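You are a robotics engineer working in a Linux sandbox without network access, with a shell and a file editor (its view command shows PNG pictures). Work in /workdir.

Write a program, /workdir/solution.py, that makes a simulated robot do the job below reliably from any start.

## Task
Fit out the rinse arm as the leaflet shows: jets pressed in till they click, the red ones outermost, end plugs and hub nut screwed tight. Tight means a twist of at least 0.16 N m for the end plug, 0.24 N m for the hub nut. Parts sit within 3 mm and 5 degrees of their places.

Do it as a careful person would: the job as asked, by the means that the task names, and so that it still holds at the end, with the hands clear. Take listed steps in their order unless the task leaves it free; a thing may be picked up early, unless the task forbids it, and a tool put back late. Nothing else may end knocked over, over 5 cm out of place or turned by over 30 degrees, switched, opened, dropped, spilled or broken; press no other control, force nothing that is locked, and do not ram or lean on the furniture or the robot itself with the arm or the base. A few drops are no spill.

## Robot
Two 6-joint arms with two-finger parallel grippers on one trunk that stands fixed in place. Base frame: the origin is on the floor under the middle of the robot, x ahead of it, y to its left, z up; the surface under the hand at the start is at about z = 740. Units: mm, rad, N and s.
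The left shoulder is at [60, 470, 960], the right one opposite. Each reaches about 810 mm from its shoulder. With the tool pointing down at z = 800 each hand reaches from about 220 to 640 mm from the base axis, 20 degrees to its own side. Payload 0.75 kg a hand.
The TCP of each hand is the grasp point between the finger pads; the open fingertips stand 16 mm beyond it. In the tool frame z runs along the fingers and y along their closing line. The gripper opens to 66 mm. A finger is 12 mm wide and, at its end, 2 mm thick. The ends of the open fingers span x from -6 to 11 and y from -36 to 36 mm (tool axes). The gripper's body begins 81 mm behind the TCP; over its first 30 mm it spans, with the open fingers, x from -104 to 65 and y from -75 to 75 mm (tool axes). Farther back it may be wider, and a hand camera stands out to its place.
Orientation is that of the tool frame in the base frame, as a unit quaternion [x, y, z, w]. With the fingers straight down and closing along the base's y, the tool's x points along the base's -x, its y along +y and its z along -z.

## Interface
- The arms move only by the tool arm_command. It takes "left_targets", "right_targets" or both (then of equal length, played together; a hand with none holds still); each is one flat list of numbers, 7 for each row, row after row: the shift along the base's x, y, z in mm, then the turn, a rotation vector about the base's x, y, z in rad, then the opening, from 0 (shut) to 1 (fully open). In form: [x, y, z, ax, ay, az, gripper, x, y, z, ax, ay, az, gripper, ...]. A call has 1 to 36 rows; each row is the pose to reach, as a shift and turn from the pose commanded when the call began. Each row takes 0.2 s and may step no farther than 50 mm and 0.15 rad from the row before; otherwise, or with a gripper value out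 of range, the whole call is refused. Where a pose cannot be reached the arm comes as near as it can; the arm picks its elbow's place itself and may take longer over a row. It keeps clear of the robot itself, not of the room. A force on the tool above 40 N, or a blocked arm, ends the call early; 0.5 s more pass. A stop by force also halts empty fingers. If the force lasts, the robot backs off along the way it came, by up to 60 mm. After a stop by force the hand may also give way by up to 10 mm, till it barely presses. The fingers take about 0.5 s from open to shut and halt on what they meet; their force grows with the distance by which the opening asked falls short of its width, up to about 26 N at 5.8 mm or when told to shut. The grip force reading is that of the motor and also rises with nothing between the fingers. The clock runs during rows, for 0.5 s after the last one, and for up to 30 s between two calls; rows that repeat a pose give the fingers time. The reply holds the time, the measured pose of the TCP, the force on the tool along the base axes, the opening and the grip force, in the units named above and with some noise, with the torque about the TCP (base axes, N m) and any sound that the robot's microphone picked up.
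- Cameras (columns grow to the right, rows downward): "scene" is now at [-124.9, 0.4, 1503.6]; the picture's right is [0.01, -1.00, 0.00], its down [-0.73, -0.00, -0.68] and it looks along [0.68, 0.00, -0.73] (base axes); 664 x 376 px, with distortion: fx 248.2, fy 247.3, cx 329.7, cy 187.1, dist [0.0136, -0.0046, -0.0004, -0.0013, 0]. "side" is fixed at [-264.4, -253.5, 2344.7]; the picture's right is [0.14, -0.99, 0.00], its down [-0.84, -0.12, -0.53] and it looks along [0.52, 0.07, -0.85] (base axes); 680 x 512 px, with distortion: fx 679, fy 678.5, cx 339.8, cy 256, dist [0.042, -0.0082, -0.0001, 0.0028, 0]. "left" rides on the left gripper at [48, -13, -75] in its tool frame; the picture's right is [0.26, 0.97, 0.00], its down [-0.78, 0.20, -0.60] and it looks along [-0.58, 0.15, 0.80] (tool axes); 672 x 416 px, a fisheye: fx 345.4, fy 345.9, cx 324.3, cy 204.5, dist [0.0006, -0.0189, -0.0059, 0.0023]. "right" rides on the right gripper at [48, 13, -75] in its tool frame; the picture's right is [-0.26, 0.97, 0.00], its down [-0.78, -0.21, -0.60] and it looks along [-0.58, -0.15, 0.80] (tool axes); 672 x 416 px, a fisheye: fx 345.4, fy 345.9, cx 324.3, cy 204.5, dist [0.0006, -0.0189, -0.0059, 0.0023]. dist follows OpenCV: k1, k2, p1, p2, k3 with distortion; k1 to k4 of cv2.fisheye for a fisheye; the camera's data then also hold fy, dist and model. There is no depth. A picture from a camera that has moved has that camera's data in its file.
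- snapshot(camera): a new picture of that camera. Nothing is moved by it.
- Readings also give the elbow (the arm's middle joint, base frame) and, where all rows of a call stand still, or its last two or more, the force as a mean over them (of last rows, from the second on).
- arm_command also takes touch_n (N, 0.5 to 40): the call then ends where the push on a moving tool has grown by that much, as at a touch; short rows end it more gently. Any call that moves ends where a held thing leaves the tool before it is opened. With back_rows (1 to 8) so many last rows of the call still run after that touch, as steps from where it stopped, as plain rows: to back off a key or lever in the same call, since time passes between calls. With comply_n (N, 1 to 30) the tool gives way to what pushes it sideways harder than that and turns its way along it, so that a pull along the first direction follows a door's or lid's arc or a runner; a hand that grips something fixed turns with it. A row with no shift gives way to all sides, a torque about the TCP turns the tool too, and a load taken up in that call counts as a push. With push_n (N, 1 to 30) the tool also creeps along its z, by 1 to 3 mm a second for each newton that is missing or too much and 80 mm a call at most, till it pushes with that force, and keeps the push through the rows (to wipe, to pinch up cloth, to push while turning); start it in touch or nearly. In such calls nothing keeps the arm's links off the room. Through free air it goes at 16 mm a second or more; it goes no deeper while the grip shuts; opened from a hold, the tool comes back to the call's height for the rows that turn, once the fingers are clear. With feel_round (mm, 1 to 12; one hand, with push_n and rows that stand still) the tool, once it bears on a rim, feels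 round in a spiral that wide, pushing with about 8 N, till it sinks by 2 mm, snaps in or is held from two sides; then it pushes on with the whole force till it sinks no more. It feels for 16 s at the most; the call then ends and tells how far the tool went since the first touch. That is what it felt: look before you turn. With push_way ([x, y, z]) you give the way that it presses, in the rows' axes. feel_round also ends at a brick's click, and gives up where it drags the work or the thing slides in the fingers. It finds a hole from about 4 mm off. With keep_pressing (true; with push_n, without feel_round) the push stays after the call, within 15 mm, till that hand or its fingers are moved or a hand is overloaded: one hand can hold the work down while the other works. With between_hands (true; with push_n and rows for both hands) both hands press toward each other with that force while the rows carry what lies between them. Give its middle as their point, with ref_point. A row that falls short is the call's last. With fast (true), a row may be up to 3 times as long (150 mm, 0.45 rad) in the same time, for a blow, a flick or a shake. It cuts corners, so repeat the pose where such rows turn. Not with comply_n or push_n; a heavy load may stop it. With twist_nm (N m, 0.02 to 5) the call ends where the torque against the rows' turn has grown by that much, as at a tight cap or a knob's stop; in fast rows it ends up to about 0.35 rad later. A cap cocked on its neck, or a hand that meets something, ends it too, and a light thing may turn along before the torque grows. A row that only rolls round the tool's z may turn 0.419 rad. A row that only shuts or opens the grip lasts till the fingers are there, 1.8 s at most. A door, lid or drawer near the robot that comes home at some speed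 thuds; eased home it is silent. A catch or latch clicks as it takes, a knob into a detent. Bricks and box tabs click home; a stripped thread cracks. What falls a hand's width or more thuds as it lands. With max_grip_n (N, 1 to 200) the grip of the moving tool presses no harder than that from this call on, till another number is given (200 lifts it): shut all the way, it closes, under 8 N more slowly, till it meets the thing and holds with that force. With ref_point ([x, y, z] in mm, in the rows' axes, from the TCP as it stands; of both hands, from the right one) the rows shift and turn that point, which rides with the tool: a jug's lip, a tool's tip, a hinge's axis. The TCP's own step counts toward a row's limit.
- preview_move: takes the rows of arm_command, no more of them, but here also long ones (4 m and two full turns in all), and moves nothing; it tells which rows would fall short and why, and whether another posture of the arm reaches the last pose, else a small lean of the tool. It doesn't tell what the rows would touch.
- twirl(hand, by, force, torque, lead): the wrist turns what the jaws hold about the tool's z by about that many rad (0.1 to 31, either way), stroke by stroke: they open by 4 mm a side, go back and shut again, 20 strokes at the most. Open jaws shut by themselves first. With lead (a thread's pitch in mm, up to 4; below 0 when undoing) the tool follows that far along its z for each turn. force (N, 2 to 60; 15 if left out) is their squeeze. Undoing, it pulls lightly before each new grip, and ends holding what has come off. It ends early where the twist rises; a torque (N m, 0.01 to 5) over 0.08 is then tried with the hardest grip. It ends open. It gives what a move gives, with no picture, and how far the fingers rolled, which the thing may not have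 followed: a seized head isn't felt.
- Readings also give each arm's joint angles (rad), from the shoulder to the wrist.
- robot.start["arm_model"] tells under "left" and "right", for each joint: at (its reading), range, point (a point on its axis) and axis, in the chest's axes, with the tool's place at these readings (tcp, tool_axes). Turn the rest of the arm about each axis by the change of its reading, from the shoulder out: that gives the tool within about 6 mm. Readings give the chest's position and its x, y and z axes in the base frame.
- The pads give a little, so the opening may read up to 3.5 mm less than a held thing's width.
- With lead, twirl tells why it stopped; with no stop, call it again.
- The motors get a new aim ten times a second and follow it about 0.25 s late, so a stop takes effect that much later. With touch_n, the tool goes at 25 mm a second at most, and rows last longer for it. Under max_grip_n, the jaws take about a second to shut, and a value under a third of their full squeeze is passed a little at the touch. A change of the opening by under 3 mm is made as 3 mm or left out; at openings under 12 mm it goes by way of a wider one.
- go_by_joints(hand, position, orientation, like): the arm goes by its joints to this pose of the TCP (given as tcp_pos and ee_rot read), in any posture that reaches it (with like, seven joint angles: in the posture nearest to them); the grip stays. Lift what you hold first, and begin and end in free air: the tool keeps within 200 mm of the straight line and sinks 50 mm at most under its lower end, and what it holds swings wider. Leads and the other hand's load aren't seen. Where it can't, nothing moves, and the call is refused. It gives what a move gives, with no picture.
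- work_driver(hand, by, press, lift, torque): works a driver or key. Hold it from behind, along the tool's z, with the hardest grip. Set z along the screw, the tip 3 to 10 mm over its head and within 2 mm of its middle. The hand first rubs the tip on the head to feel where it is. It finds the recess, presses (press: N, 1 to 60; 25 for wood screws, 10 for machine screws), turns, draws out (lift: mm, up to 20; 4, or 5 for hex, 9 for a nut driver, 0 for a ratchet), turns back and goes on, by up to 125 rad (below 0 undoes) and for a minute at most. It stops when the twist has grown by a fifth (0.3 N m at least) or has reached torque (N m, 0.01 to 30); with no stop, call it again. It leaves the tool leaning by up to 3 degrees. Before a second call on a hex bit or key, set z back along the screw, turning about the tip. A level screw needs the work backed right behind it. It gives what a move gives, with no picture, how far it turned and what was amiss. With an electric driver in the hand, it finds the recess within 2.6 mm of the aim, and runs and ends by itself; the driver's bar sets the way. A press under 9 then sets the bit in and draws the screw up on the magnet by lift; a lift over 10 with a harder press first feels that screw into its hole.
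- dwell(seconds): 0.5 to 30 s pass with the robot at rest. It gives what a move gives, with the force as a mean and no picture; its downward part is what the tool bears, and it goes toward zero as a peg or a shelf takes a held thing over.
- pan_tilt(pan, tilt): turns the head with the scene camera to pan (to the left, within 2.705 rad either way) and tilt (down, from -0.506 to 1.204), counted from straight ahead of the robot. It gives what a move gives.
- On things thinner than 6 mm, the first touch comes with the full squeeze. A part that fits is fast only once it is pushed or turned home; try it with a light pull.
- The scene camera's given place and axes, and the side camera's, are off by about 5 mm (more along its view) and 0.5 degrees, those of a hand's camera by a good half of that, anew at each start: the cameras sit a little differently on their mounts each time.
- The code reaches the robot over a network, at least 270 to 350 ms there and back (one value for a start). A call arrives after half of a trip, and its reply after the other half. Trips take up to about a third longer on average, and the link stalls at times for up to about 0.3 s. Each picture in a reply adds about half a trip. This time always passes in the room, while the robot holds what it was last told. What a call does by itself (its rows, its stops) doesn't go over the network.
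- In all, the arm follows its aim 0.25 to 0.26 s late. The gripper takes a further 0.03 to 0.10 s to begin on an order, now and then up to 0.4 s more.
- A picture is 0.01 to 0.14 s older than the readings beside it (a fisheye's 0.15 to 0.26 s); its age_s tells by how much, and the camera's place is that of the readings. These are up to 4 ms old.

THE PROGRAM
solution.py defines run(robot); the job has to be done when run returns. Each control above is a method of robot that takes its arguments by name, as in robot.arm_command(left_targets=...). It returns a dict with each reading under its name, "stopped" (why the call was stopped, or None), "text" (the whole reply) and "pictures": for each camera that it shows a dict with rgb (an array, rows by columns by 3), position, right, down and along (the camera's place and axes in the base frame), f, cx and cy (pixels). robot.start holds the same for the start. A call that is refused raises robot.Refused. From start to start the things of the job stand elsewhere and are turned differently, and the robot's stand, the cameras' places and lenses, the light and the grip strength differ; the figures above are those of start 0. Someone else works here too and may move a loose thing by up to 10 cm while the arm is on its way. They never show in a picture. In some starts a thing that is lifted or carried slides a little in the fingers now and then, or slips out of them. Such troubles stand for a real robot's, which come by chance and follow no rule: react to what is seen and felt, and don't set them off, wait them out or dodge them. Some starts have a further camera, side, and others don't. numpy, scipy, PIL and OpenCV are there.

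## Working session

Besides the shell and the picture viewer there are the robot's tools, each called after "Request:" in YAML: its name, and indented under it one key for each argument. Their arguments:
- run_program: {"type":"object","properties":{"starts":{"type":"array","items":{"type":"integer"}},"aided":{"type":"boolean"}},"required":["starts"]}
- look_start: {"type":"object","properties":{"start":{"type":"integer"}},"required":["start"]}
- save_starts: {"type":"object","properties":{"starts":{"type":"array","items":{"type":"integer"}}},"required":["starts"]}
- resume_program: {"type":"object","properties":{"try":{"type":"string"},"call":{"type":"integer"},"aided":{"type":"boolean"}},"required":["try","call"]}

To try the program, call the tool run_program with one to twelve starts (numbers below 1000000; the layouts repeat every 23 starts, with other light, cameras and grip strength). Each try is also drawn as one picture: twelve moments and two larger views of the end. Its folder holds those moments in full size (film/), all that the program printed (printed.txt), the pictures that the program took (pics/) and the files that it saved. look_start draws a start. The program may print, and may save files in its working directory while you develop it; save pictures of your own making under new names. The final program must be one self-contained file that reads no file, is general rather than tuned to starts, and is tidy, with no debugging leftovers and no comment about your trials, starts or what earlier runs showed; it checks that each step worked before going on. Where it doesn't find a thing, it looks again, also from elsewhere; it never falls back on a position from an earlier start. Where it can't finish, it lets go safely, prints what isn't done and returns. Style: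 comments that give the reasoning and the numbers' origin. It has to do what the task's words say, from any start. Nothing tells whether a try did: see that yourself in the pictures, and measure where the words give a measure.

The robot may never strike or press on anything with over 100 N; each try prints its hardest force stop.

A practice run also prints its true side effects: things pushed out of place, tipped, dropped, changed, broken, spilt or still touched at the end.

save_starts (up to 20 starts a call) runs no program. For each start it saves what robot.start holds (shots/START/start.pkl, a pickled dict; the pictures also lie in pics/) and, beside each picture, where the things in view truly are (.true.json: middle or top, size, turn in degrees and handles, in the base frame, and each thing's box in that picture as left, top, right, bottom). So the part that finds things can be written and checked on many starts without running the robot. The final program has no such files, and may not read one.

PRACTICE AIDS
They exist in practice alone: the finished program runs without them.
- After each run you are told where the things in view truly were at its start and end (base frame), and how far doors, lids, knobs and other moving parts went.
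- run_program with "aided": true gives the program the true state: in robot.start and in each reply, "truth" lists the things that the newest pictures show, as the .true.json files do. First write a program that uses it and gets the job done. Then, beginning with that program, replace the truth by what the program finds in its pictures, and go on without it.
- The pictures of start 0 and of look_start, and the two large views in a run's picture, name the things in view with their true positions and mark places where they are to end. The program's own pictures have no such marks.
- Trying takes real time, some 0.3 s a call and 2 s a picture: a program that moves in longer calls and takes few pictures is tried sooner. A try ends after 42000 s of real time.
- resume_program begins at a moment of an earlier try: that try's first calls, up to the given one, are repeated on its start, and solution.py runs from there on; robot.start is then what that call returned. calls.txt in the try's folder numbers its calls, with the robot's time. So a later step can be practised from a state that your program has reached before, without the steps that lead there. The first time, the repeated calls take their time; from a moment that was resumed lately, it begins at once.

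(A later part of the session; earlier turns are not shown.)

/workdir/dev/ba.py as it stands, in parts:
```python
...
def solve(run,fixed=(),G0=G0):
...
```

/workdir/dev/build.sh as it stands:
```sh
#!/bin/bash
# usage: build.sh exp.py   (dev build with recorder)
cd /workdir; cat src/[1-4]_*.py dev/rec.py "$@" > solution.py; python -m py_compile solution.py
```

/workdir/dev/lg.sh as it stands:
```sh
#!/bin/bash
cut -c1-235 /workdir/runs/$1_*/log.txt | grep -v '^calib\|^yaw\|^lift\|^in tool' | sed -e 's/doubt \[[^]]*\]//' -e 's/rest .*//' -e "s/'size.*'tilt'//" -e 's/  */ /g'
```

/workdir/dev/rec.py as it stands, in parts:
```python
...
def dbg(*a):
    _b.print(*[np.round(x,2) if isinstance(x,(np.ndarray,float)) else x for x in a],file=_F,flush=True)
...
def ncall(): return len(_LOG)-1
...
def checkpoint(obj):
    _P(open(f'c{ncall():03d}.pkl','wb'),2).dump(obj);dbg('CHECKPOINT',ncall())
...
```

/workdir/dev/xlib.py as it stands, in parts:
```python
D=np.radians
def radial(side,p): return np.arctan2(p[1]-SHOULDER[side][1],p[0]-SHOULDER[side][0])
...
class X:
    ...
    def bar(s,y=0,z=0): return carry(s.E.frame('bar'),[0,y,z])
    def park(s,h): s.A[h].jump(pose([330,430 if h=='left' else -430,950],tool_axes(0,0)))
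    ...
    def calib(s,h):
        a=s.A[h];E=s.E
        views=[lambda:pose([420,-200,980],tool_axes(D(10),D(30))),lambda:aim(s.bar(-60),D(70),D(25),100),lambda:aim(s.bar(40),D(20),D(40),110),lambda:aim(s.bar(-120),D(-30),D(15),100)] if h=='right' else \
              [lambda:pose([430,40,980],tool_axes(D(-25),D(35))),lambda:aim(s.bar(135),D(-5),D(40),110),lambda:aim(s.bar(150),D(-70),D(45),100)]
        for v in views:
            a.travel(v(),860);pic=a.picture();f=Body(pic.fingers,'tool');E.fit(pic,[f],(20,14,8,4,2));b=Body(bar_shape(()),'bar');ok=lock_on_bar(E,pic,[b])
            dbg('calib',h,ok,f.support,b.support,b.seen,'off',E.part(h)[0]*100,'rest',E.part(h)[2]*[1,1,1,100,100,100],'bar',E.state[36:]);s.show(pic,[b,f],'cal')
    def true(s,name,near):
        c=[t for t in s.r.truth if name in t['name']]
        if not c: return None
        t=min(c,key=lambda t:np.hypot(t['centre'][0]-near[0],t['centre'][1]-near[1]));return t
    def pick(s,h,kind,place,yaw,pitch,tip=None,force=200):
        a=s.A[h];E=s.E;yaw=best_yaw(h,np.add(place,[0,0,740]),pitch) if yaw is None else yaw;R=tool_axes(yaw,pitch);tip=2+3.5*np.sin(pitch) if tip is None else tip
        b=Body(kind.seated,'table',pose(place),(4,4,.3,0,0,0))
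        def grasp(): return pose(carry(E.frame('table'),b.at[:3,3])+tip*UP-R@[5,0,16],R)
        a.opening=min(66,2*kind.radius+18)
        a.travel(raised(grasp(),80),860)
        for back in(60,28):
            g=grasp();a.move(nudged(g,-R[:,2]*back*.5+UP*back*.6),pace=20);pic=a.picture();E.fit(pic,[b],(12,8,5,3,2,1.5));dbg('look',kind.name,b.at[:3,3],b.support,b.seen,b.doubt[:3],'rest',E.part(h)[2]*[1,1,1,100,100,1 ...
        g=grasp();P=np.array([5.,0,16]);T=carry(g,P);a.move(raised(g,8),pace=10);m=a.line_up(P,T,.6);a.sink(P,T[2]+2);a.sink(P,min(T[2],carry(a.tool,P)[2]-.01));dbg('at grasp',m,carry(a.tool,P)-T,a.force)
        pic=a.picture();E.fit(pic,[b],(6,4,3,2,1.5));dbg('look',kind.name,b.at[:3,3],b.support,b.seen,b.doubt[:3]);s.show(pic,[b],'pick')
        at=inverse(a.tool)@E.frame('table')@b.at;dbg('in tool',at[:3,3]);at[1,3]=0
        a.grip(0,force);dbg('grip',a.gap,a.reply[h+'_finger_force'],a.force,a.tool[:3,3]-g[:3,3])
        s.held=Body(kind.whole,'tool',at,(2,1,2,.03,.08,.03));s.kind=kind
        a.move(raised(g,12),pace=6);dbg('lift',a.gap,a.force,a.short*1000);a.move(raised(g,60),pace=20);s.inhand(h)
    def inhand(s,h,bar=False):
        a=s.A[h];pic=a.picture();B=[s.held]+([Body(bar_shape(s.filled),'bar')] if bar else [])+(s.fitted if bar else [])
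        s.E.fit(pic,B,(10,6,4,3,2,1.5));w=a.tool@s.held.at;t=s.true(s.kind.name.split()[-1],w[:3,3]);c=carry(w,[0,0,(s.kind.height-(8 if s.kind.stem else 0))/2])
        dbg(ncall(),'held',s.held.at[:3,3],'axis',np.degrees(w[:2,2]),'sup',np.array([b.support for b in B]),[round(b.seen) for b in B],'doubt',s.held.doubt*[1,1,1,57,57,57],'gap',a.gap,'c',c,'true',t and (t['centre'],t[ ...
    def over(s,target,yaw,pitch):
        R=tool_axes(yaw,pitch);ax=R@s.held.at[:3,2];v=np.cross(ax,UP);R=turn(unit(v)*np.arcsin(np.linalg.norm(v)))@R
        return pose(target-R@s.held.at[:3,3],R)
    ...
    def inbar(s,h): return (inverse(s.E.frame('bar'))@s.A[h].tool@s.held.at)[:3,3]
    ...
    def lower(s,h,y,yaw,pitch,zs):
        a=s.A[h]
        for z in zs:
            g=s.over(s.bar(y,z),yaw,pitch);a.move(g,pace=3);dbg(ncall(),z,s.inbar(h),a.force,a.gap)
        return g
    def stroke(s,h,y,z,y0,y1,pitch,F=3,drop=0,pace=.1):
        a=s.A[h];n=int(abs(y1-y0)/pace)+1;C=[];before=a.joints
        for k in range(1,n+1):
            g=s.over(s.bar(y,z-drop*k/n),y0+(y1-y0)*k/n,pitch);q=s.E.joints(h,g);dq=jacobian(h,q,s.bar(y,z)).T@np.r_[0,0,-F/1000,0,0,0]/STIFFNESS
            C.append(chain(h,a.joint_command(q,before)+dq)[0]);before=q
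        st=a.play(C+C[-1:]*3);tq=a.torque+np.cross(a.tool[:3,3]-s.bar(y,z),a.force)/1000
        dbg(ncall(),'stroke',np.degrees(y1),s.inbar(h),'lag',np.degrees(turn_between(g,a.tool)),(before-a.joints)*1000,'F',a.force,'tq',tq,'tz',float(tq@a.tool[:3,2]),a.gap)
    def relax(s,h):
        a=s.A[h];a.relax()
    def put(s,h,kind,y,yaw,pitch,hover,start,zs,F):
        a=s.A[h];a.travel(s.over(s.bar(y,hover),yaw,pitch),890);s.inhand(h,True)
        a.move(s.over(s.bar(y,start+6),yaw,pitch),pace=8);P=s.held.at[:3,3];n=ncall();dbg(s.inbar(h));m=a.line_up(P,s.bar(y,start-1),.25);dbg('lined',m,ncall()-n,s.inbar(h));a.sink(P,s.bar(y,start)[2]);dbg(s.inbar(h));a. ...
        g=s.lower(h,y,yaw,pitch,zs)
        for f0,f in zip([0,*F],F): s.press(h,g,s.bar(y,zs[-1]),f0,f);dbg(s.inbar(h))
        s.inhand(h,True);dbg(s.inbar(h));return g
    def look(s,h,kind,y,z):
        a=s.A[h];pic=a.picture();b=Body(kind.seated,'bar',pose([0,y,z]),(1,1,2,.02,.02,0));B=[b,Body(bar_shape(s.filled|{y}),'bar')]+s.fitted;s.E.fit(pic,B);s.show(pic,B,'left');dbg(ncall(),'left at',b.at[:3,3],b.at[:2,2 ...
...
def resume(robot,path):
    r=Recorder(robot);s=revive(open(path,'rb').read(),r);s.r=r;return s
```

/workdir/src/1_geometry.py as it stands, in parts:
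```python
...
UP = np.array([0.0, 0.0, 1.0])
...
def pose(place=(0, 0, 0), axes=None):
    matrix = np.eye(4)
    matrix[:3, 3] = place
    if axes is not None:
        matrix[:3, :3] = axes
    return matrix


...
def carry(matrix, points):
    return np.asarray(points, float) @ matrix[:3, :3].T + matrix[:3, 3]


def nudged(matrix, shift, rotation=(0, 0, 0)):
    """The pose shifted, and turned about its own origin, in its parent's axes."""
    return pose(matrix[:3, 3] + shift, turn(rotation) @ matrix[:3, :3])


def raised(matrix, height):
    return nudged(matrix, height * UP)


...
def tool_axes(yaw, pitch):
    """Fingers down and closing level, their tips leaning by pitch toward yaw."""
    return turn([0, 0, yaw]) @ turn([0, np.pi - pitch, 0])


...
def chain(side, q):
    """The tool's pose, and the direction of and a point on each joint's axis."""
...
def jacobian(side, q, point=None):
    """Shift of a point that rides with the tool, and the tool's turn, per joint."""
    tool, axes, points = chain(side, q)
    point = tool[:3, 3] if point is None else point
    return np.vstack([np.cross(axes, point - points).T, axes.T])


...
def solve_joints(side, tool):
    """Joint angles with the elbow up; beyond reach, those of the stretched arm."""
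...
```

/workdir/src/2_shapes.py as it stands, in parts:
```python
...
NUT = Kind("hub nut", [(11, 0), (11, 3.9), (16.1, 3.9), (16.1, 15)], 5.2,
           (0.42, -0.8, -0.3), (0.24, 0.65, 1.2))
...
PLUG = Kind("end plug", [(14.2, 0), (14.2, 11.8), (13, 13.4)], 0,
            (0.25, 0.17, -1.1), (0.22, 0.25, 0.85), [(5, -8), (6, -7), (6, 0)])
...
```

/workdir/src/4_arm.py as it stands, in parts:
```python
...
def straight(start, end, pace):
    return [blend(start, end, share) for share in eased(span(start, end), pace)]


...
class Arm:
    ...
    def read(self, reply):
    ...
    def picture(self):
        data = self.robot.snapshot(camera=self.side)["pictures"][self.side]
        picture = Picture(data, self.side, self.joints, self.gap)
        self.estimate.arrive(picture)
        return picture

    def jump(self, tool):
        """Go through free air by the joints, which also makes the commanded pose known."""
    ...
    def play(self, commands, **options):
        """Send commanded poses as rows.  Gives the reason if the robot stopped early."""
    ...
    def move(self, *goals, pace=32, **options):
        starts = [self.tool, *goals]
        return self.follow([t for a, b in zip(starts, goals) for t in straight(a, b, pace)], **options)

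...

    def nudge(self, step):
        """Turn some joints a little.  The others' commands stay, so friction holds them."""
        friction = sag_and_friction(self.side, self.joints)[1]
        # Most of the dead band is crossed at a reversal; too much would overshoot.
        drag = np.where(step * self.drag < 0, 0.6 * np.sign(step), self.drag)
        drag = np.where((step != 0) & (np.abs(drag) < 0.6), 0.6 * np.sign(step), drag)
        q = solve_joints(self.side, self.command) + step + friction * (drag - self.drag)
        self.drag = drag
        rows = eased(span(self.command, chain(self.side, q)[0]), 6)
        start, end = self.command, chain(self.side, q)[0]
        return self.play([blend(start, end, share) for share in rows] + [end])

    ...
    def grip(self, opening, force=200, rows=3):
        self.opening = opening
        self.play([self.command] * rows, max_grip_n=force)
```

```bash
cd /workdir; dev/lg.sh 019 | grep -v 'stroke 81' | sed -e "s/{'name.*'centre'//" -e 's/ F \[[^]]*\]//' -e 's/\] \[[^]]*\] tq/] tq/'
```

```text
1 stroke 71.59 [-0.15 0.61 28.97] lag [-0.19 -0.51 0.29] tq [-0.12 0.66 0.12] tz 0.1 29.0
2 stroke 61.59 [ 0.34 0.67 28.72] lag [-0.06 -0.2 0.35] tq [-0.27 0.72 0.12] tz 0.08 29.0
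3 stroke 51.59 [ 0.11 0.54 28.75] lag [-0.11 -0.5 0.52] tq [-0.38 0.62 0.08] tz 0.03 29.0
4 stroke 41.59 [ 0.35 0.24 28.92] lag [ 0.02 -0.45 0.48] tq [-0.27 0.66 0.06] tz 0.04 29.0
5 stroke 31.59 [ 0.52 0.03 28.71] lag [ 0.1 -0.33 -0.03] tq [-0.31 0.64 -0. ] tz 0.03 29.0
6 stroke 21.59 [ 0.45 0.11 28.79] lag [-0.04 -0.1 0.52] tq [ 0.33 -0.53 0.07] tz -0.03 29.0
7 stroke 11.59 [ 0.37 -0.09 28.91] lag [-0.03 -0.19 0.24] tq [ 0.32 -0.5 0.07] tz 0.01 29.0
8 stroke 1.59 [ 0.58 -0.21 28.82] lag [-0.01 0.03 -0.18] tq [0.01 0.43 0. ] tz 0.01 29.0
9 stroke -8.41 [ 0.3 -0.5 28.9] lag [-0.05 -0.22 0.4 ] tq [ 0.4 -0.32 0.11] tz 0.05 29.0
10 stroke -18.41 [ 0.23 -0.63 28.9 ] lag [-0.06 -0.23 0.57] tq [ 0.43 -0.3 0.1 ] tz 0.09 29.0
11 stroke -14.41 [ 0.44 -0.65 28.69] lag [ 0.07 0.23 -0.11] tq [-0.64 0.38 -0.08] tz -0.18 29.0
15 left at [ 0.29 -0.23 29.09] [-0.21 0.04] 0.89 : [584.0, -150.0, 811.0], : 0, 'foot_top_z': [804.0, 819.0]}
nut yaw 143.0
17 stroke 71.59 [ 0.07 0.27 27.66] lag [-0.2 0.2 -0.03] tq [-0.09 0.72 0.09] tz 0.16 29.0
18 stroke 61.59 [ 0.13 0.15 27.77] lag [-0.3 0.04 -0.06] tq [-0.11 0.74 0.08] tz 0.15 29.0
19 stroke 51.59 [ 0.12 0.18 27.91] lag [-0.11 -0.12 -0.03] tq [-0.02 0.49 0.09] tz 0.06 29.0
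20 stroke 41.59 [-0.07 0.27 28.14] lag [-0.19 -0.27 -0.2 ] tq [ 0.16 0.02 -0.07] tz 0.11 29.0
21 stroke 31.59 [ 0.08 0.26 28.06] lag [ 0.13 -0.16 0.49] tq [-0.23 0.66 0.03] tz 0.04 29.0
22 stroke 21.59 [-0.98 -0.01 28.25] lag [-0.28 -0.15 0.09] tq [ 0.42 -0.35 0.02] tz 0.07 29.0
23 stroke 11.59 [-1.08 -0.01 28.34] lag [-0.05 -0.09 0.22] tq [ 0.44 -0.38 0.07] tz 0.06 29.0
24 stroke 1.59 [-0.8 -0.14 28.22] lag [0.05 0.23 0.24] tq [ 0.47 -0.24 0.1 ] tz 0.07 29.0
25 stroke -8.41 [-0.41 0.08 28. ] lag [0.25 0.43 0.05] tq [ 0.49 -0.26 0.11] tz 0.09 29.0
26 stroke -18.41 [-0.37 -0. 27.97] lag [0.24 0.37 0.22] tq [ 0.47 -0.39 0.12] tz 0.09 29.0
27 stroke -14.41 [-0. -0.01 27.87] lag [ 0.04 0.22 -0.31] tq [-0.53 0.46 -0.13] tz -0.1 29.0
31 left at [ 0.74 0.7 28.95] [-0.31 0.03] 0.94 : [584.0, -150.0, 811.0], : 0, 'foot_top_z': [803.0, 818.0]}
nut yaw 56.0
33 stroke 71.59 [ 0.6 0.29 29.37] lag [-0.09 -0.25 -0.06] tq [-0.39 0.72 0.15] tz 0.07 29.0
34 stroke 61.59 [ 0.24 0.22 29.55] lag [-0.14 -0.3 0.35] tq [-0.41 0.68 0.23] tz -0.06 29.0
35 stroke 51.59 [ 0.13 0.16 29.55] lag [-0.17 -0.17 0.11] tq [-0.34 0.7 0.1 ] tz 0.03 29.0
36 stroke 41.59 [-0.06 0.29 29.3 ] lag [ 0.05 -0.27 0.36] tq [-0.25 0.71 0.03] tz 0.08 29.0
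37 stroke 31.59 [-0.2 0.28 29.24] lag [-0.03 -0.15 0.72] tq [ 0.07 -0.11 -0.01] tz 0.01 29.0
38 stroke 21.59 [-0.19 0.44 29.34] lag [-0.19 0.13 0.11] tq [ 0.41 -0.39 0.05] tz 0.04 29.0
39 stroke 11.59 [-0.42 0.67 29.28] lag [-0.09 -0.16 0.14] tq [ 0.26 -0.06 0.07] tz 0.02 29.0
40 stroke 1.59 [-0.53 0.57 29.38] lag [-0.11 -0.08 0.1 ] tq [ 0.56 -0.25 0.11] tz 0.1 29.0
41 stroke -8.41 [-0.3 0.64 29.25] lag [-0.2 -0.16 0.91] tq [ 0.57 -0.36 0.24] tz 0.0 29.0
42 stroke -18.41 [-0.03 0.56 28.97] lag [-0.78 -0.08 2.17] tq [ 0.31 -0.24 0.4 ] tz -0.24 29.0
43 stroke -14.41 [ 0.19 0.6 28.71] lag [ 0.6 0.06 -0.92] tq [-0.78 0.57 -0.31] tz -0.03 29.0
47 left at [ 0.84 0.69 28.69] [-0.18 0.04] 0.91 : [585.0, -150.0, 810.0], : 0, 'foot_top_z': [803.0, 818.0]}
nut yaw -38.0
49 stroke 71.59 [ 0.51 -0.15 28.5 ] lag [-0.49 -0.8 2.26] tq [-0.2 0.57 0.43] tz -0.22 29.0
50 stroke 61.59 [ 0.05 -0.68 28.73] lag [-0.84 -1.22 3.38] tq [-0.05 0.21 0.51] tz -0.41 29.3
51 stroke 51.59 [-0.79 -1.81 28.24] lag [-0.96 -0.59 2.34] tq [-0.11 0.66 0.48] tz -0.28 30.4
52 stroke 41.59 [-2.84 -3.05 29.05] lag [-0.75 0.43 0.27] tq [-0.07 0.64 0.13] tz 0.01 30.1
53 stroke 31.59 [-2.55 -2.8 30.65] lag [-0.47 0.57 0.43] tq [-0.01 0.7 0.15] tz -0.0 28.8
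54 stroke 21.59 [-3.13 -1.54 30.41] lag [-0.91 0.62 1.05] tq [0.05 0.25 0.19] tz -0.13 28.6
55 stroke 11.59 [-3.57 -0.05 30.89] lag [-0.68 0.44 0.69] tq [ 0.57 -0.38 0.25] tz -0.07 28.4
56 stroke 1.59 [-3.85 1.79 30.66] lag [-0.71 0.35 1.53] tq [ 0.24 -0.13 0.24] tz -0.14 28.4
57 stroke -8.41 [-4.34 3.15 30.76] lag [-1.18 0.49 2.65] tq [ 0.12 -0.41 0.43] tz -0.34 28.4
58 stroke -18.41 [-5.96 5.1 29.85] lag [-0.99 0.55 2.1 ] tq [ 0.11 -0.26 0.35] tz -0.26 28.4
59 stroke -14.41 [-5.8 4.62 30.3 ] lag [-0.29 0.79 0.98] tq [-0.55 0.49 -0.07] tz -0.16 27.4
63 left at [ 0.88 0.69 28.65] [-0.01 0.07] 0.88 : [585.0, -149.0, 810.0], : 0, 'foot_top_z': [803.0, 818.0]}
nut yaw -91.0
```

```bash
cd /workdir; cat > dev/e5.py <<'E'
def run(robot):
    s=resume(robot,'/workdir/runs/018_start0/c102.pkl');h='right';a=s.A[h];yaw0=radial(h,s.bar());p=D(22);z=29
    def ny(): a.picture();dbg('   nut yaw',s.true('nut',s.bar())['yaw'])
    for k in range(3):
        s.stroke(h,0,z,yaw0+D(50),yaw0-D(35),p,0,0)
        a.relax();a.grip(42);s.stroke(h,0,z,yaw0-D(35),yaw0+D(50),p,0,pace=.13);s.look(h,NUT,0,z);a.grip(0);ny()
    checkpoint(s)
    for y in range(50,-10,-5): s.stroke(h,0,z,yaw0+D(y),yaw0+D(y-5),p,0,0,.05);ny()
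    for y in range(-10,30,5): s.stroke(h,0,z,yaw0+D(y),yaw0+D(y+5),p,0,0,.05);ny()
E
dev/build.sh dev/xlib.py dev/e5.py
```

```text
(no output)
```

Request:
resume_program:
  try: "018_start0"
  call: 371
  aided: true

```text
start 0: the program ran to its end; ended at 883 s after 61 calls; force stops 0; side effects: ra nut is still touched; picture: runs/020_start0/film.png
truly, at the start (base frame, mm): bearing bush middle [490.0, 129.0, 750.0], turned -87.0 degrees; hub seal middle [687.0, 166.0, 744.0], turned -125.0 degrees; hub cover middle [687.0, -425.0, 744.0], turned -95.0 degrees; red drive jet middle [386.0, -105.0, 760.0], turned -88.0 degrees; blue fan jet middle [384.0, -60.0, 760.0], turned -88.0 degrees; blue fan jet middle [388.0, -150.0, 760.0], turned -88.0 degrees; blue fan jet middle [396.0, -284.0, 760.0], turned -93.0 degrees; blue fan jet middle [398.0, -239.0, 760.0], turned -93.0 degrees; red drive jet middle [394.0, -329.0, 760.0], turned -93.0 degrees; end plug middle [382.0, -5.0, 759.0], turned -88.0 degrees; end plug middle [391.0, -384.0, 759.0], turned -93.0 degrees; hub nut middle [599.0, -435.0, 747.0], turned -127.0 degrees; left jet rack middle [385.0, -75.0, 748.0], turned -88.0 degrees; right jet rack middle [395.0, -314.0, 748.0], turned -93.0 degrees; rinse arm middle [585.0, -150.0, 785.0], turned -90.0 degrees
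truly, at the end (base frame, mm): hub seal middle [585.0, -150.0, 789.0], turned 166.0 degrees; hub cover middle [585.0, -150.0, 799.0], turned -81.0 degrees; red drive jet middle [386.0, -105.0, 760.0], turned -88.0 degrees; blue fan jet middle [384.0, -60.0, 760.0], turned -88.0 degrees; blue fan jet middle [388.0, -150.0, 760.0], turned -88.0 degrees; blue fan jet middle [396.0, -284.0, 760.0], turned -93.0 degrees; blue fan jet middle [398.0, -239.0, 760.0], turned -93.0 degrees; red drive jet middle [394.0, -329.0, 760.0], turned -93.0 degrees; end plug middle [382.0, -5.0, 759.0], turned -88.0 degrees; end plug middle [391.0, -384.0, 759.0], turned -93.0 degrees; hub nut middle [585.0, -150.0, 811.0], turned -7.0 degrees; rinse arm middle [585.0, -150.0, 785.0], turned -90.0 degrees; left jet rack middle [385.0, -75.0, 748.0], turned -88.0 degrees; right jet rack middle [395.0, -314.0, 748.0], turned -93.0 degrees; leaflet middle [846.0, -74.0, 873.0], turned -92.0 degrees
```

```bash
cd /workdir; dev/lg.sh 020 | sed -n '/CHECK/,$p' | sed -e 's/ F \[[^]]*\]//' -e 's/\] \[[^]]*\] tq/] tq/' | tr '\n' ' ' | sed -e 's/nut yaw \([-0-9.]*\)/Y \1\n/g'
```

```text
CHECKPOINT 21 22 stroke 76.59 [-0.03 -0.43 28.07] lag [-0.18 -0.23 0.96] tq [-0.24 0.66 0.31] tz -0.07 29.5  Y -31.0
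 24 stroke 71.59 [-0.1 -0.37 28.09] lag [-0.33 -0.46 1.48] tq [-0.09 0.7 0.38] tz -0.12 29.5  Y -36.0
 26 stroke 66.59 [-0.51 -0.52 28.14] lag [-0.5 -0.96 2.03] tq [0.14 0.12 0.35] tz -0.27 29.5  Y -40.0
 28 stroke 61.59 [-0.47 -0.98 28.09] lag [-0.61 -0.96 2.58] tq [-0.16 0.63 0.51] tz -0.3 29.9  Y -42.0
 30 stroke 56.59 [-0.09 -0.37 28.21] lag [-0.7 -0.79 2.39] tq [-0.18 0.54 0.42] tz -0.26 30.4  Y -42.0
 32 stroke 51.59 [-0.04 -0.07 28.32] lag [-0.36 -0.73 1.93] tq [-0.21 0.56 0.32] tz -0.18 31.0  Y -43.0
 34 stroke 46.59 [-0.65 -0.5 28.32] lag [-0.41 -0.61 1.71] tq [-0.22 0.62 0.27] tz -0.14 31.1  Y -43.0
 36 stroke 41.59 [-0.78 -0.38 28.67] lag [-0.51 -0.3 1.04] tq [-0.16 0.58 0.14] tz -0.03 31.0  Y -43.0
 38 stroke 36.59 [-0.65 -0.15 28.68] lag [ 0.03 -0.28 0.61] tq [-0.22 0.54 0.08] tz -0.01 30.6  Y -43.0
 40 stroke 31.59 [-1.55 -0.32 29.08] lag [-0.2 0.06 0.29] tq [ 0.08 -0.45 -0.08] tz 0.01 29.9  Y -43.0
 42 stroke 26.59 [-1.36 -0.14 28.98] lag [-0.29 0.16 0.4 ] tq [ 0.42 -0.34 0.08] tz -0.0 29.0  Y -43.0
 44 stroke 21.59 [-0.5 0.12 28.76] lag [-0.86 -0.45 2.38] tq [ 0.22 -0.32 0.35] tz -0.3 29.0  Y -43.0
 46 stroke 26.59 [-0.07 0.1 28.65] lag [ 0.53 0.25 -1.33] tq [-0.57 0.43 -0.28] tz 0.15 29.0  Y -43.0
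 48 stroke 31.59 [-0.56 -0.01 28.64] lag [ 0.41 0.38 -1.51] tq [ 0.09 -0.4 -0.29] tz 0.22 29.0  Y -39.0
 50 stroke 36.59 [-0.35 -0.1 28.47] lag [ 0.52 0.24 -0.94] tq [ 0.03 -0. -0.14] tz 0.13 29.0  Y -33.0
 52 stroke 41.59 [-0.11 -0.24 28.56] lag [ 0.18 0.22 -0.89] tq [-0.06 0.13 -0.05] tz 0.07 29.0  Y -28.0
 54 stroke 46.59 [-0.13 -0.4 28.62] lag [ 0.01 0.29 -0.19] tq [ 0.18 -0.58 -0.11] tz -0.01 29.0  Y -23.0
 56 stroke 51.59 [-0.14 -0.54 28.68] lag [ 0.15 0.18 -0.03] tq [ 0.18 -0.15 -0.03] tz 0.02 29.0  Y -17.0
 58 stroke 56.59 [-0.05 -0.59 28.65] lag [-0.15 0.27 -0.16] tq [ 0.25 -0.64 -0.14] tz -0.02 29.0  Y -12.0
 60 stroke 61.59 [-0.05 -0.51 28.6 ] lag [-0.26 0.12 -0.14] tq [ 0.26 -0.64 -0.1 ] tz -0.07 29.0  Y -7.0
 
```

```bash
cd /workdir; dev/lg.sh 011 | grep -v '^look\|held\|^at grasp\|^grip' | head -24 | cut -c1-120; python - <<'E'
p='/workdir/src/4_arm.py';s=open(p).read()
a=s.index('    def nudge(');b=s.index('    def relax(')
s=s[:a]+'''    def shift(self, vector):
        """Shift the command itself, with no allowance for friction."""
        goal = nudged(self.command, vector)
        return self.play(straight(self.command, goal, 3) + [goal])

    def steer(self, point, target, gain=0.7):
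        """One step of feedback for a point (tool frame); the height is only lowered."""
        miss = target - carry(self.tool, point)
        return self.shift(np.r_[gain * miss[:2], min(miss[2], 0)])

    def approach(self, goal, point, tolerance):
        """Come down to a pose in free air, with a point (tool frame) right on its mark.

        Each new command leaves the joints up to a millimetre off at random, while
        going on downward keeps their friction one-sided.
        """
        target = carry(goal, point)
        self.move(raised(goal, 7), pace=10)
        self.steer(point, target + 3 * UP)
        for _ in range(6):
            self.steer(point, target)
            miss = carry(self.tool, point) - target
            if np.hypot(*miss[:2]) < tolerance and miss[2] < 1:
                break
        return miss

'''+s[b:]
open(p,'w').write(s)
p='/workdir/dev/xlib.py';s=open(p).read()
a=s.index("g=grasp();P=np.array([5.,0,16])");b=s.index("\n",a)
s=s[:a]+"g=grasp();n=ncall();dbg('at grasp',a.approach(g,[5,0,16],1),ncall()-n,a.force)"+s[b:]
a=s.index("        a.move(s.over(s.bar(y,start+6)");b=s.index("\n",a)
s=s[:a]+'''        P=s.held.at[:3,3];n=ncall();dbg('appr',a.approach(s.over(s.bar(y,start),yaw,pitch),P,.6),ncall()-n)
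        for k in range(4): a.shift(np.r_[.5*(s.bar(y)-carry(a.tool,P))[:2],-2]);dbg(s.inbar(h),a.force)
        s.inhand(h,True);dbg(s.inbar(h))'''+s[b:]
s=s.replace("g=s.lower(h,y,yaw,pitch,zs)\n","g=s.lower(h,y,yaw,pitch,zs) if zs else None\n")
open(p,'w').write(s)
E
cat > dev/e7.py <<'E'
def run(robot):
    s=X(robot);s.park('right');h='left';s.A[h].jump(pose([430,40,980],tool_axes(D(-25),D(35))));s.calib(h);a=s.A[h];p=D(45);y=187;yaw0=radial(h,s.bar(y))
    s.pick(h,PLUG,[382,-5,16],None,p);checkpoint(s)
    s.put(h,PLUG,y,yaw0+D(35),p,26,10,(),());checkpoint(s);z=s.inbar(h)[2]
    for k in range(5):
        s.stroke(h,y,z,yaw0+D(35 if k==0 else 40),yaw0-D(40),p,2,.3)
        a.relax();a.grip(38);s.stroke(h,y,z-.3,yaw0-D(40),yaw0+D(40),p,0,pace=.13);z=s.look(h,PLUG,y,z-.3)[2];dbg(s.true('plug',s.bar(y))['yaw']);a.grip(0)
    checkpoint(s)
E
dev/build.sh dev/xlib.py dev/e7.py
```

```text
settle [-0.35 -0.07 0.39] [-7.2 -3.9 3. ] [ 0.4 0.77 1.28 0.02 0.82 -0.01]
32 7 [ 0.01 0.3 -1.02] [-11.5 -4.8 2.4] [-0.08 0.01 0.03]
33 5 [0.39 0.36 0.48] [1.6 0.6 1.5] [ 0.01 -0.13 0.03]
34 3 [-0.2 -0.49 -0.8 ] [-4.4 -2.1 3.1] [ 0.01 0.1 -0.03]
35 1 [ 0.63 0.25 -0.81] [-14. -5.5 1.7] [ 0.03 -0.21 0.01]
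37 press 3 None d [ 0.73 -0.2 -0.73] [-0.02 -0.01 0.12] F [4. 2.3 9.3] [ 0.13 -0.21 -0.02] gap 16.6
 >> 38 heard: snap
38 press 6 None d [ 1.07 -0.2 -1.34] [ 0.06 -0.21 0.12] F [ 9. 3.2 12. ] [-0.03 0.18 -0.05] gap 16.6
39 press 9 None d [ 1.2 -0.26 -1.39] [-0.03 -0.27 0.02] F [10.6 4.3 17.7] [ 0.05 0.27 -0.01] gap 16.6
40 press 12 None d [ 1.29 -0.18 -1.52] [-0.04 -0.33 0.05] F [11.1 4. 24.6] [ 0.04 0.36 -0.07] gap 16.6
41 press 15 None d [ 1.18 -0.32 -1.49] [ 0.08 -0.21 0.02] F [ 4.1 3. 26.7] [ 0.16 -0.13 -0.07] gap 16.6
42 press 18 None d [ 1.19 -0.37 -1.58] [-0.05 -0.26 0.03] F [ 3.8 1.8 33.5] [ 0.07 -0.09 0. ] gap 16.6
43 press 21 None d [ 1.28 -0.38 -1.75] [-0.12 -0.29 0.01] F [ 5.1 0.9 38.7] [ 0.21 0.07 -0.07] gap 16.6
 >> 44 stopped in row 2 (right hand): the force on the tool passed its limit at 41 N (the readings are from after the st
44 press 24 stopped in row 2 (right hand): the force on the tool passed its limit at 41 N (the readings are from after t
{'name': 'blue fan jet', 'centre': [585.0, -245.0, 779.0], : 0, 'foot_top_z': [766.0, 791.0]}
settle [0.84 0.73 1.66] [-0.4 -0.7 1.7] [ 0.66 0.97 0.93 0.03 0.71 -0.02]
72 7 [1.21 0.38 2.88] [1.4 0.3 2.1] [-0.09 0.12 0. ]
73 5 [1.35 0.72 3.98] [0.7 0.5 3.1] [-0.14 0.2 0. ]
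74 3 [1.16 0.45 2.26] [-5.7 -4.9 3.1] [-0.11 0.18 -0.02]
75 1 [0.6 0.33 1. ] [1.2 1.1 2.2] [-0.12 0.06 0.06]
77 press 3 None d [0.71 0.06 0.36] [ 0.05 -0.08 0.22] F [-0.7 -0.3 4.6] [-0.06 -0.02 0.04] gap 16.6
78 press 6 None d [0.71 0.02 0.18] [-0.19 -0.24 0.38] F [5.4 4.4 8.7] [-0.07 0.14 0. ] gap 16.6
79 press 9 None d [ 0.71 0.14 -0.05] [-0.43 -0.44 0.49] F [ 7.4 5. 14.7] [0. 0.13 0.01] gap 16.4
```

Request:
run_program:
  starts: [0]
  aided: true

```text
start 0: the program ran to its end; ended at 136 s after 67 calls; force stops 0; side effects: ra plug is still touched; picture: runs/021_start0/film.png
truly, at the start (base frame, mm): bearing bush middle [490.0, 129.0, 750.0], turned -87.0 degrees; hub seal middle [687.0, 166.0, 744.0], turned -125.0 degrees; hub cover middle [687.0, -425.0, 744.0], turned -95.0 degrees; red drive jet middle [386.0, -105.0, 760.0], turned -88.0 degrees; blue fan jet middle [384.0, -60.0, 760.0], turned -88.0 degrees; blue fan jet middle [388.0, -150.0, 760.0], turned -88.0 degrees; blue fan jet middle [396.0, -284.0, 760.0], turned -93.0 degrees; blue fan jet middle [398.0, -239.0, 760.0], turned -93.0 degrees; red drive jet middle [394.0, -329.0, 760.0], turned -93.0 degrees; end plug middle [382.0, -5.0, 759.0], turned -88.0 degrees; end plug middle [391.0, -384.0, 759.0], turned -93.0 degrees; hub nut middle [599.0, -435.0, 747.0], turned -127.0 degrees; left jet rack middle [385.0, -75.0, 748.0], turned -88.0 degrees; right jet rack middle [395.0, -314.0, 748.0], turned -93.0 degrees; rinse arm middle [585.0, -150.0, 785.0], turned -90.0 degrees
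truly, at the end (base frame, mm): bearing bush middle [490.0, 129.0, 750.0], turned -87.0 degrees; hub seal middle [687.0, 166.0, 744.0], turned -125.0 degrees; hub cover middle [687.0, -425.0, 744.0], turned -95.0 degrees; red drive jet middle [386.0, -105.0, 760.0], turned -88.0 degrees; blue fan jet middle [384.0, -60.0, 760.0], turned -88.0 degrees; blue fan jet middle [388.0, -150.0, 760.0], turned -88.0 degrees; blue fan jet middle [396.0, -284.0, 760.0], turned -93.0 degrees; blue fan jet middle [398.0, -239.0, 760.0], turned -93.0 degrees; red drive jet middle [394.0, -329.0, 760.0], turned -93.0 degrees; end plug middle [585.0, 37.0, 780.0], turned -37.0 degrees; end plug middle [391.0, -384.0, 759.0], turned -93.0 degrees; hub nut middle [599.0, -435.0, 747.0], turned -127.0 degrees; rinse arm middle [585.0, -150.0, 785.0], turned -90.0 degrees; left jet rack middle [385.0, -75.0, 748.0], turned -88.0 degrees; right jet rack middle [395.0, -314.0, 748.0], turned -93.0 degrees; leaflet middle [846.0, -74.0, 873.0], turned -92.0 degrees
```

```bash
cd /workdir; dev/lg.sh 021 | sed -e "s/{'name.*'centre'//" -e 's/\] \[[^]]*\] F/] F/'
```

```text
look end plug [381. -3.12 16.06] 1.0 207.39 [3.28 2.68 0.29] 
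look end plug [380.72 -2.54 16.09] 0.97 262.3 [2.45 2.09 0.26] 
at grasp [ 0.15 -0.51 0.26] 3 [-5.5 6. 5. ]
look end plug [380.38 -2.19 16.16] 0.95 302.65 [2.04 1.78 0.24]
grip 26.5 26.3 [-3.3 4.2 4.3] [ 0.59 -1.36 -0.11]
21 held [ 8.75 -0.07 18.93] axis [-0.03 0.78] sup [0.88] [237] gap 26.5 c [381.53 -1.08 818.64] true ([383.0, -4.0, 819.0], 0) 
CHECKPOINT 21
23 held [ 9.41 -0.2 17.84] axis [ 1.3 -0.2] sup [0.92 0.99] [247, 768] gap 26.5 c [579.16 41.44 797.36] true ([583.0, 38.0, 797.0], 1) 
appr [-1.56 -0.58 -4.86] 8
[ -1.55 186.48 5.13] [-9.7 10.3 4.5]
[ -0.76 186.52 4.94] [-8.3 7.9 5. ]
[ -0.3 186.43 4.99] [-7.9 7.5 6.4]
[ -0.23 186.37 4.89] [-11.9 10.8 8.5]
36 held [ 8.77 0.12 18.99] axis [-0.98 0.11] sup [0.79 0.99] [233, 687] gap 26.3 c [583.32 40.44 780.6 ] true ([586.0, 37.0, 782.0], 0) 
[ 0.71 186.7 4.67]
37 held [ 8.64 0.18 19.24] axis [-1.26 0.09] sup [0.81 1. ] [233, 686] gap 26.3 c [583.59 40.52 780.58] true ([586.0, 37.0, 782.0], 0) 
[ 0.96 186.83 4.74]
CHECKPOINT 37
38 stroke -79.19 [ 0.13 187.47 4.37] lag [ 0.3 -0.36 0.21] F [-12.1 5.9 4.9] tq [-0.25 -0.36 0.31] tz -0.01 26.5
41 stroke 0.81 [ -2.55 185.61 2.21] lag [-0.35 0.26 0.21] F [-8.3 11. 2.7] tq [-0.4 -0.08 -0.2 ] tz -0.13 38.3
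42 left at [ -0.46 187.13 4.74] [-0.56 0.07] 0.99 : [584.0, 38.0, 781.0], : 0, 'foot_top_z': [770.0, 792.0]}
-75.0
44 stroke -79.19 [ 0.58 189.44 1.74] lag [ 0.97 -0.46 -0.25] F [-10.6 5.8 3.5] tq [-0.23 -0.34 0.36] tz -0.07 26.5
47 stroke 0.81 [ -2.5 186.98 2.51] lag [ 0.05 0.44 -0.1 ] F [-12.3 13.6 3.1] tq [-0.32 -0.31 -0.29] tz -0.01 38.3
48 left at [ -0.15 187.06 4.41] [-0.82 0.17] 0.94 : [584.0, 37.0, 781.0], : 0, 'foot_top_z': [770.0, 792.0]}
-156.0
50 stroke -79.19 [ 0.33 189.35 2.57] lag [ 0.7 -0.47 0.24] F [-11. 4.9 4.2] tq [-0.21 -0.31 0.35] tz -0.07 26.5
53 stroke 0.81 [ -2.03 186.32 2.75] lag [ 0.03 0.47 -0.05] F [-11.9 13.3 3.1] tq [-0.32 -0.33 -0.28] tz -0.02 38.3
54 left at [ -0.14 186.89 4.08] [-0.32 -0.11] 0.98 : [585.0, 37.0, 781.0], : 0, 'foot_top_z': [770.0, 792.0]}
124.0
56 stroke -79.19 [ 0.45 189.26 2.34] lag [ 0.71 -0.66 -0.38] F [-10.2 4.1 4.4] tq [ 0.08 -0.47 0.28] tz 0.13 26.5
59 stroke 0.81 [ -1.74 186.75 1.97] lag [ 0.08 0.44 -0.1 ] F [-10.9 14.5 3.3] tq [-0.33 -0.32 -0.3 ] tz -0.01 38.3
60 left at [ 0.02 186.76 3.64] [-0.55 0.08] 0.95 : [585.0, 37.0, 780.0], : 0, 'foot_top_z': [769.0, 791.0]}
43.0
62 stroke -79.19 [ 0.92 189.08 1.56] lag [ 0.79 -0.57 -0.44] F [-12.7 6.3 5.5] tq [-0.04 -0.52 0.32] tz 0.12 26.5
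65 stroke 0.81 [ -1.83 185.69 1.64] lag [-0.16 0.34 0.03] F [-11.1 13. 4.5] tq [-0.32 -0.3 -0.3 ] tz -0.01 37.4
66 left at [ -0.06 186.96 3.33] [-0.57 -0.04] 0.99 : [585.0, 37.0, 780.0], : 0, 'foot_top_z': [769.0, 791.0]}
-37.0
CHECKPOINT 67
```

```bash
cd /workdir; python - <<'E'
p='/workdir/src/4_arm.py';s=open(p).read()
a=s.index('    def shift(');b=s.index('    def approach(')
s=s[:a]+'''    def steer(self, point, target, gain=0.7):
        """One step of feedback for a point (tool frame); the height is only lowered.

        The wrist, which sticks least, makes the sideways part and the shoulder the
        height.  The other joints keep their commands, so friction holds them.
        """
        at = carry(self.tool, point)
        slopes, miss = jacobian(self.side, self.joints, at)[:3], (target - at) * (gain, gain, 1)
        step = np.zeros(6)
        step[1] = max(np.linalg.solve(slopes[:, [1, 3, 4]], miss)[0], 0)
        step[3:5] = np.linalg.solve(slopes[:2, 3:5], (miss - slopes @ step)[:2])
        goal = chain(self.side, solve_joints(self.side, self.command) + step)[0]
        return self.play(straight(self.command, goal, 4) + [goal])

'''+s[b:]
open(p,'w').write(s)
p='/workdir/dev/xlib.py';s=open(p).read()
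s=s.replace("a.shift(np.r_[.5*(s.bar(y)-carry(a.tool,P))[:2],-2])","a.steer(P,np.r_[s.bar(y)[:2],carry(a.tool,P)[2]-2],.5)")
open(p,'w').write(s)
E
cat > dev/e7.py <<'E'
def run(robot):
    s=resume(robot,'/workdir/runs/021_start0/c067.pkl');h='left';a=s.A[h];p=D(45);y=187;yaw0=radial(h,s.bar(y));z=3.3
    def ny(): a.picture();dbg('   plug yaw',s.true('plug',s.bar(y))['yaw'])
    def back(y0,z):
        a.relax();a.grip(38);s.stroke(h,y,z+1,y0,yaw0+D(40),p,0,pace=.13);z=s.look(h,PLUG,y,z)[2]
        for _ in range(2): a.steer(s.held.at[:3,3],s.bar(y,z))
        dbg('steered',s.inbar(h));a.grip(0);ny();return z
    while z>.75:
        s.stroke(h,y,z,yaw0+D(40),yaw0-D(40),p,0,.3);z=back(yaw0-D(40),z-.3)
    checkpoint(s)
    for k in range(3):
        for t in range(40,-40,-10): s.stroke(h,y,z,yaw0+D(t),yaw0+D(t-10),p,0,0,.05);ny()
        z=back(yaw0-D(40),z-.2)
E
dev/build.sh dev/xlib.py dev/e7.py
```

```text
(no output)
```

Request:
resume_program:
  try: "021_start0"
  call: 67
  aided: true

```text
start 0: the program ran to its end; ended at 385 s after 144 calls; force stops 0; side effects: ra plug is still touched; picture: runs/022_start0/film.png
truly, at the start (base frame, mm): bearing bush middle [490.0, 129.0, 750.0], turned -87.0 degrees; hub seal middle [687.0, 166.0, 744.0], turned -125.0 degrees; hub cover middle [687.0, -425.0, 744.0], turned -95.0 degrees; red drive jet middle [386.0, -105.0, 760.0], turned -88.0 degrees; blue fan jet middle [384.0, -60.0, 760.0], turned -88.0 degrees; blue fan jet middle [388.0, -150.0, 760.0], turned -88.0 degrees; blue fan jet middle [396.0, -284.0, 760.0], turned -93.0 degrees; blue fan jet middle [398.0, -239.0, 760.0], turned -93.0 degrees; red drive jet middle [394.0, -329.0, 760.0], turned -93.0 degrees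; end plug middle [382.0, -5.0, 759.0], turned -88.0 degrees; end plug middle [391.0, -384.0, 759.0], turned -93.0 degrees; hub nut middle [599.0, -435.0, 747.0], turned -127.0 degrees; left jet rack middle [385.0, -75.0, 748.0], turned -88.0 degrees; right jet rack middle [395.0, -314.0, 748.0], turned -93.0 degrees; rinse arm middle [585.0, -150.0, 785.0], turned -90.0 degrees
truly, at the end (base frame, mm): bearing bush middle [490.0, 129.0, 750.0], turned -87.0 degrees; hub seal middle [687.0, 166.0, 744.0], turned -125.0 degrees; hub cover middle [687.0, -425.0, 744.0], turned -95.0 degrees; red drive jet middle [386.0, -105.0, 760.0], turned -88.0 degrees; blue fan jet middle [384.0, -60.0, 760.0], turned -88.0 degrees; blue fan jet middle [388.0, -150.0, 760.0], turned -88.0 degrees; blue fan jet middle [396.0, -284.0, 760.0], turned -93.0 degrees; blue fan jet middle [398.0, -239.0, 760.0], turned -93.0 degrees; red drive jet middle [394.0, -329.0, 760.0], turned -93.0 degrees; end plug middle [586.0, 37.0, 777.0], turned -1.0 degrees; end plug middle [391.0, -384.0, 759.0], turned -93.0 degrees; hub nut middle [599.0, -435.0, 747.0], turned -127.0 degrees; rinse arm middle [585.0, -150.0, 785.0], turned -90.0 degrees; left jet rack middle [385.0, -75.0, 748.0], turned -88.0 degrees; right jet rack middle [395.0, -314.0, 748.0], turned -93.0 degrees; leaflet middle [846.0, -74.0, 873.0], turned -92.0 degrees
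```

```bash
cd /workdir; dev/lg.sh 022 | grep steered | tr '\n' ' '; dev/lg.sh 022 | sed -n '/CHECK/,$p' | grep -v 'steered\|stroke 0.8' | sed -e "s/{'name.*//" -e 's/ F \[[^]]*\]//' -e 's/\] \[[^]]*\] tq/] tq/' | tr '\n' ' ' | sed -e 's/plug yaw \([-0-9.]*\)/Y \1\n/g'
```

```text
steered [ 0.26 186.27 3.25] steered [ -0.17 185.9 2.7 ] steered [ 0.66 187.12 2.95] steered [ 0.17 185.99 2.82] steered [ 0.02 186.74 1.59] steered [ 0.61 186.35 3.12] steered [ 0.04 186.98 1.68] steered [ 0.11 186.86 1.15] steered [ -0.66 186.8 0.77] steered [ 0.46 186.09 1.61] steered [ 0.62 186.36 1.54] CHECKPOINT 72 73 stroke -9.44 [ -0.1 186.96 1.22] lag [ 0.04 -0.1 0.06] tq [0.59 0.16 0.25] tz 0.21 26.5  Y 31.0
 75 stroke -19.44 [ 0.48 187.53 1.18] lag [0.13 0.09 0.07] tq [0.46 0.31 0.35] tz -0.02 26.5  Y 21.0
 77 stroke -29.44 [ 1.3 187.45 1.2 ] lag [-0.08 -0.08 0.3 ] tq [0.59 0.13 0.24] tz 0.14 26.5  Y 12.0
 79 stroke -39.44 [ 1.43 187.73 1.22] lag [-0.13 -0.07 0.51] tq [0.5 0.19 0.17] tz 0.06 26.5  Y 2.0
 81 stroke -49.44 [ 0.55 189.12 1.17] lag [0.12 0.3 0.4 ] tq [-0.11 -0.44 0.44] tz -0.14 26.5  Y -1.0
 83 stroke -59.44 [ 0.96 189.12 0.84] lag [-0.24 0.61 0.88] tq [-0.06 -0.47 0.43] tz -0.05 26.5  Y -1.0
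 85 stroke -69.44 [ 1.12 189.47 0.8 ] lag [-0.2 0.98 0.93] tq [-0.02 -0.48 0.51] tz -0.05 26.6  Y -1.0
 87 stroke -79.44 [ 1.61 188.88 0.97] lag [0.04 0.46 1.07] tq [-0.15 -0.45 0.59] tz -0.13 26.5  Y -1.0
 91 stroke 0.56 [ -2.41 185.08 -0.04] lag [-0.09 0.34 0.05] tq [-0.33 -0.31 -0.28] tz -0.03 38.3 92 left at [ 0.16 186.91 0.39] [-0.62 -0.19] 0.98   Y -1.0
 97 stroke -9.44 [ 0.5 187.15 0.56] lag [-0.63 0.13 0.51] tq [0.52 0.41 0.48] tz -0.04 26.5  Y -1.0
 99 stroke -19.44 [ -0.32 187.51 0.78] lag [-1.07 0.52 1.17] tq [0.5 0.18 0.46] tz -0.05 26.5  Y -1.0
 101 stroke -29.44 [ 1.35 187.73 1.08] lag [ 0.15 0.09 -0.05] tq [0.09 0.1 0. ] tz 0.02 26.3  Y -1.0
 103 stroke -39.44 [ 1.28 187.76 1. ] lag [-0.79 0.37 1.13] tq [0.51 0.23 0.34] tz -0.07 26.5  Y -1.0
 105 stroke -49.44 [ 0.84 187.97 0.86] lag [-0.1 0.01 0.41] tq [ 0.05 -0.45 0.31] tz 0.04 26.5  Y -1.0
 107 stroke -59.44 [ 0.67 188.64 0.72] lag [-0.29 0.55 1.17] tq [ 0.05 -0.37 0.47] tz -0.09 26.5  Y -1.0
 109 stroke -69.44 [ 0.67 189.62 0.63] lag [-0.26 0.69 1.39] tq [ 0.06 -0.46 0.55] tz -0.09 26.5  Y -1.0
 111 stroke -79.44 [ 1.1 189.68 0.46] lag [0.23 0.56 0.85] tq [-0.22 -0.43 0.6 ] tz -0.17 26.5  Y -1.0
 115 stroke 0.56 [ -3.27 185.5 -1.06] lag [-0.07 0.38 0. ] tq [-0.44 -0.17 -0.28] tz -0.1 38.3 116 left at [ 0.09 186.97 0.48] [-0.7 -0.02] 0.99   Y -1.0
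 121 stroke -9.44 [ 0.8 186.41 1.7 ] lag [-0.72 0.29 0.57] tq [0.53 0.39 0.51] tz -0.05 26.5  Y -1.0
 123 stroke -19.44 [ 1.15 186.45 1.78] lag [-1.29 0.3 1.32] tq [0.52 0.23 0.45] tz -0.04 26.5  Y -1.0
 125 stroke -29.44 [ 1.23 186.7 1.7 ] lag [-0.14 -0.16 -0.1 ] tq [0.6 0.22 0.18] tz 0.16 26.3  Y -1.0
 127 stroke -39.44 [ 1.26 186.77 1.67] lag [-0.87 0.4 0.96] tq [ 0.27 -0.03 0.39] tz -0.12 26.5  Y -1.0
 129 stroke -49.44 [ 0.42 188.01 1.37] lag [-0.09 0.03 0.59] tq [ 0.02 -0.54 0.34] tz 0.05 26.5  Y -1.0
 131 stroke -59.44 [ 0.91 187.98 1.22] lag [-0.51 0.59 0.93] tq [ 0. -0.4 0.51] tz -0.13 26.5  Y -1.0
 133 stroke -69.44 [ 0.72 188.55 1.35] lag [-0.41 0.7 1.06] tq [ 0.05 -0.49 0.54] tz -0.06 26.6  Y -1.0
 135 stroke -79.44 [ 1.15 187.41 1.28] lag [-0.07 0.55 1.03] tq [-0.19 -0.42 0.53] tz -0.12 26.5  Y -1.0
 139 stroke 0.56 [ -2.01 186.61 -0.33] lag [-0.03 0.53 -0.07] tq [-0.39 -0.31 -0.28] tz -0.07 38.3 140 left at [ 0.08 186.97 0.43] [-0.7 0.04] 1.0   Y -1.0
 
```

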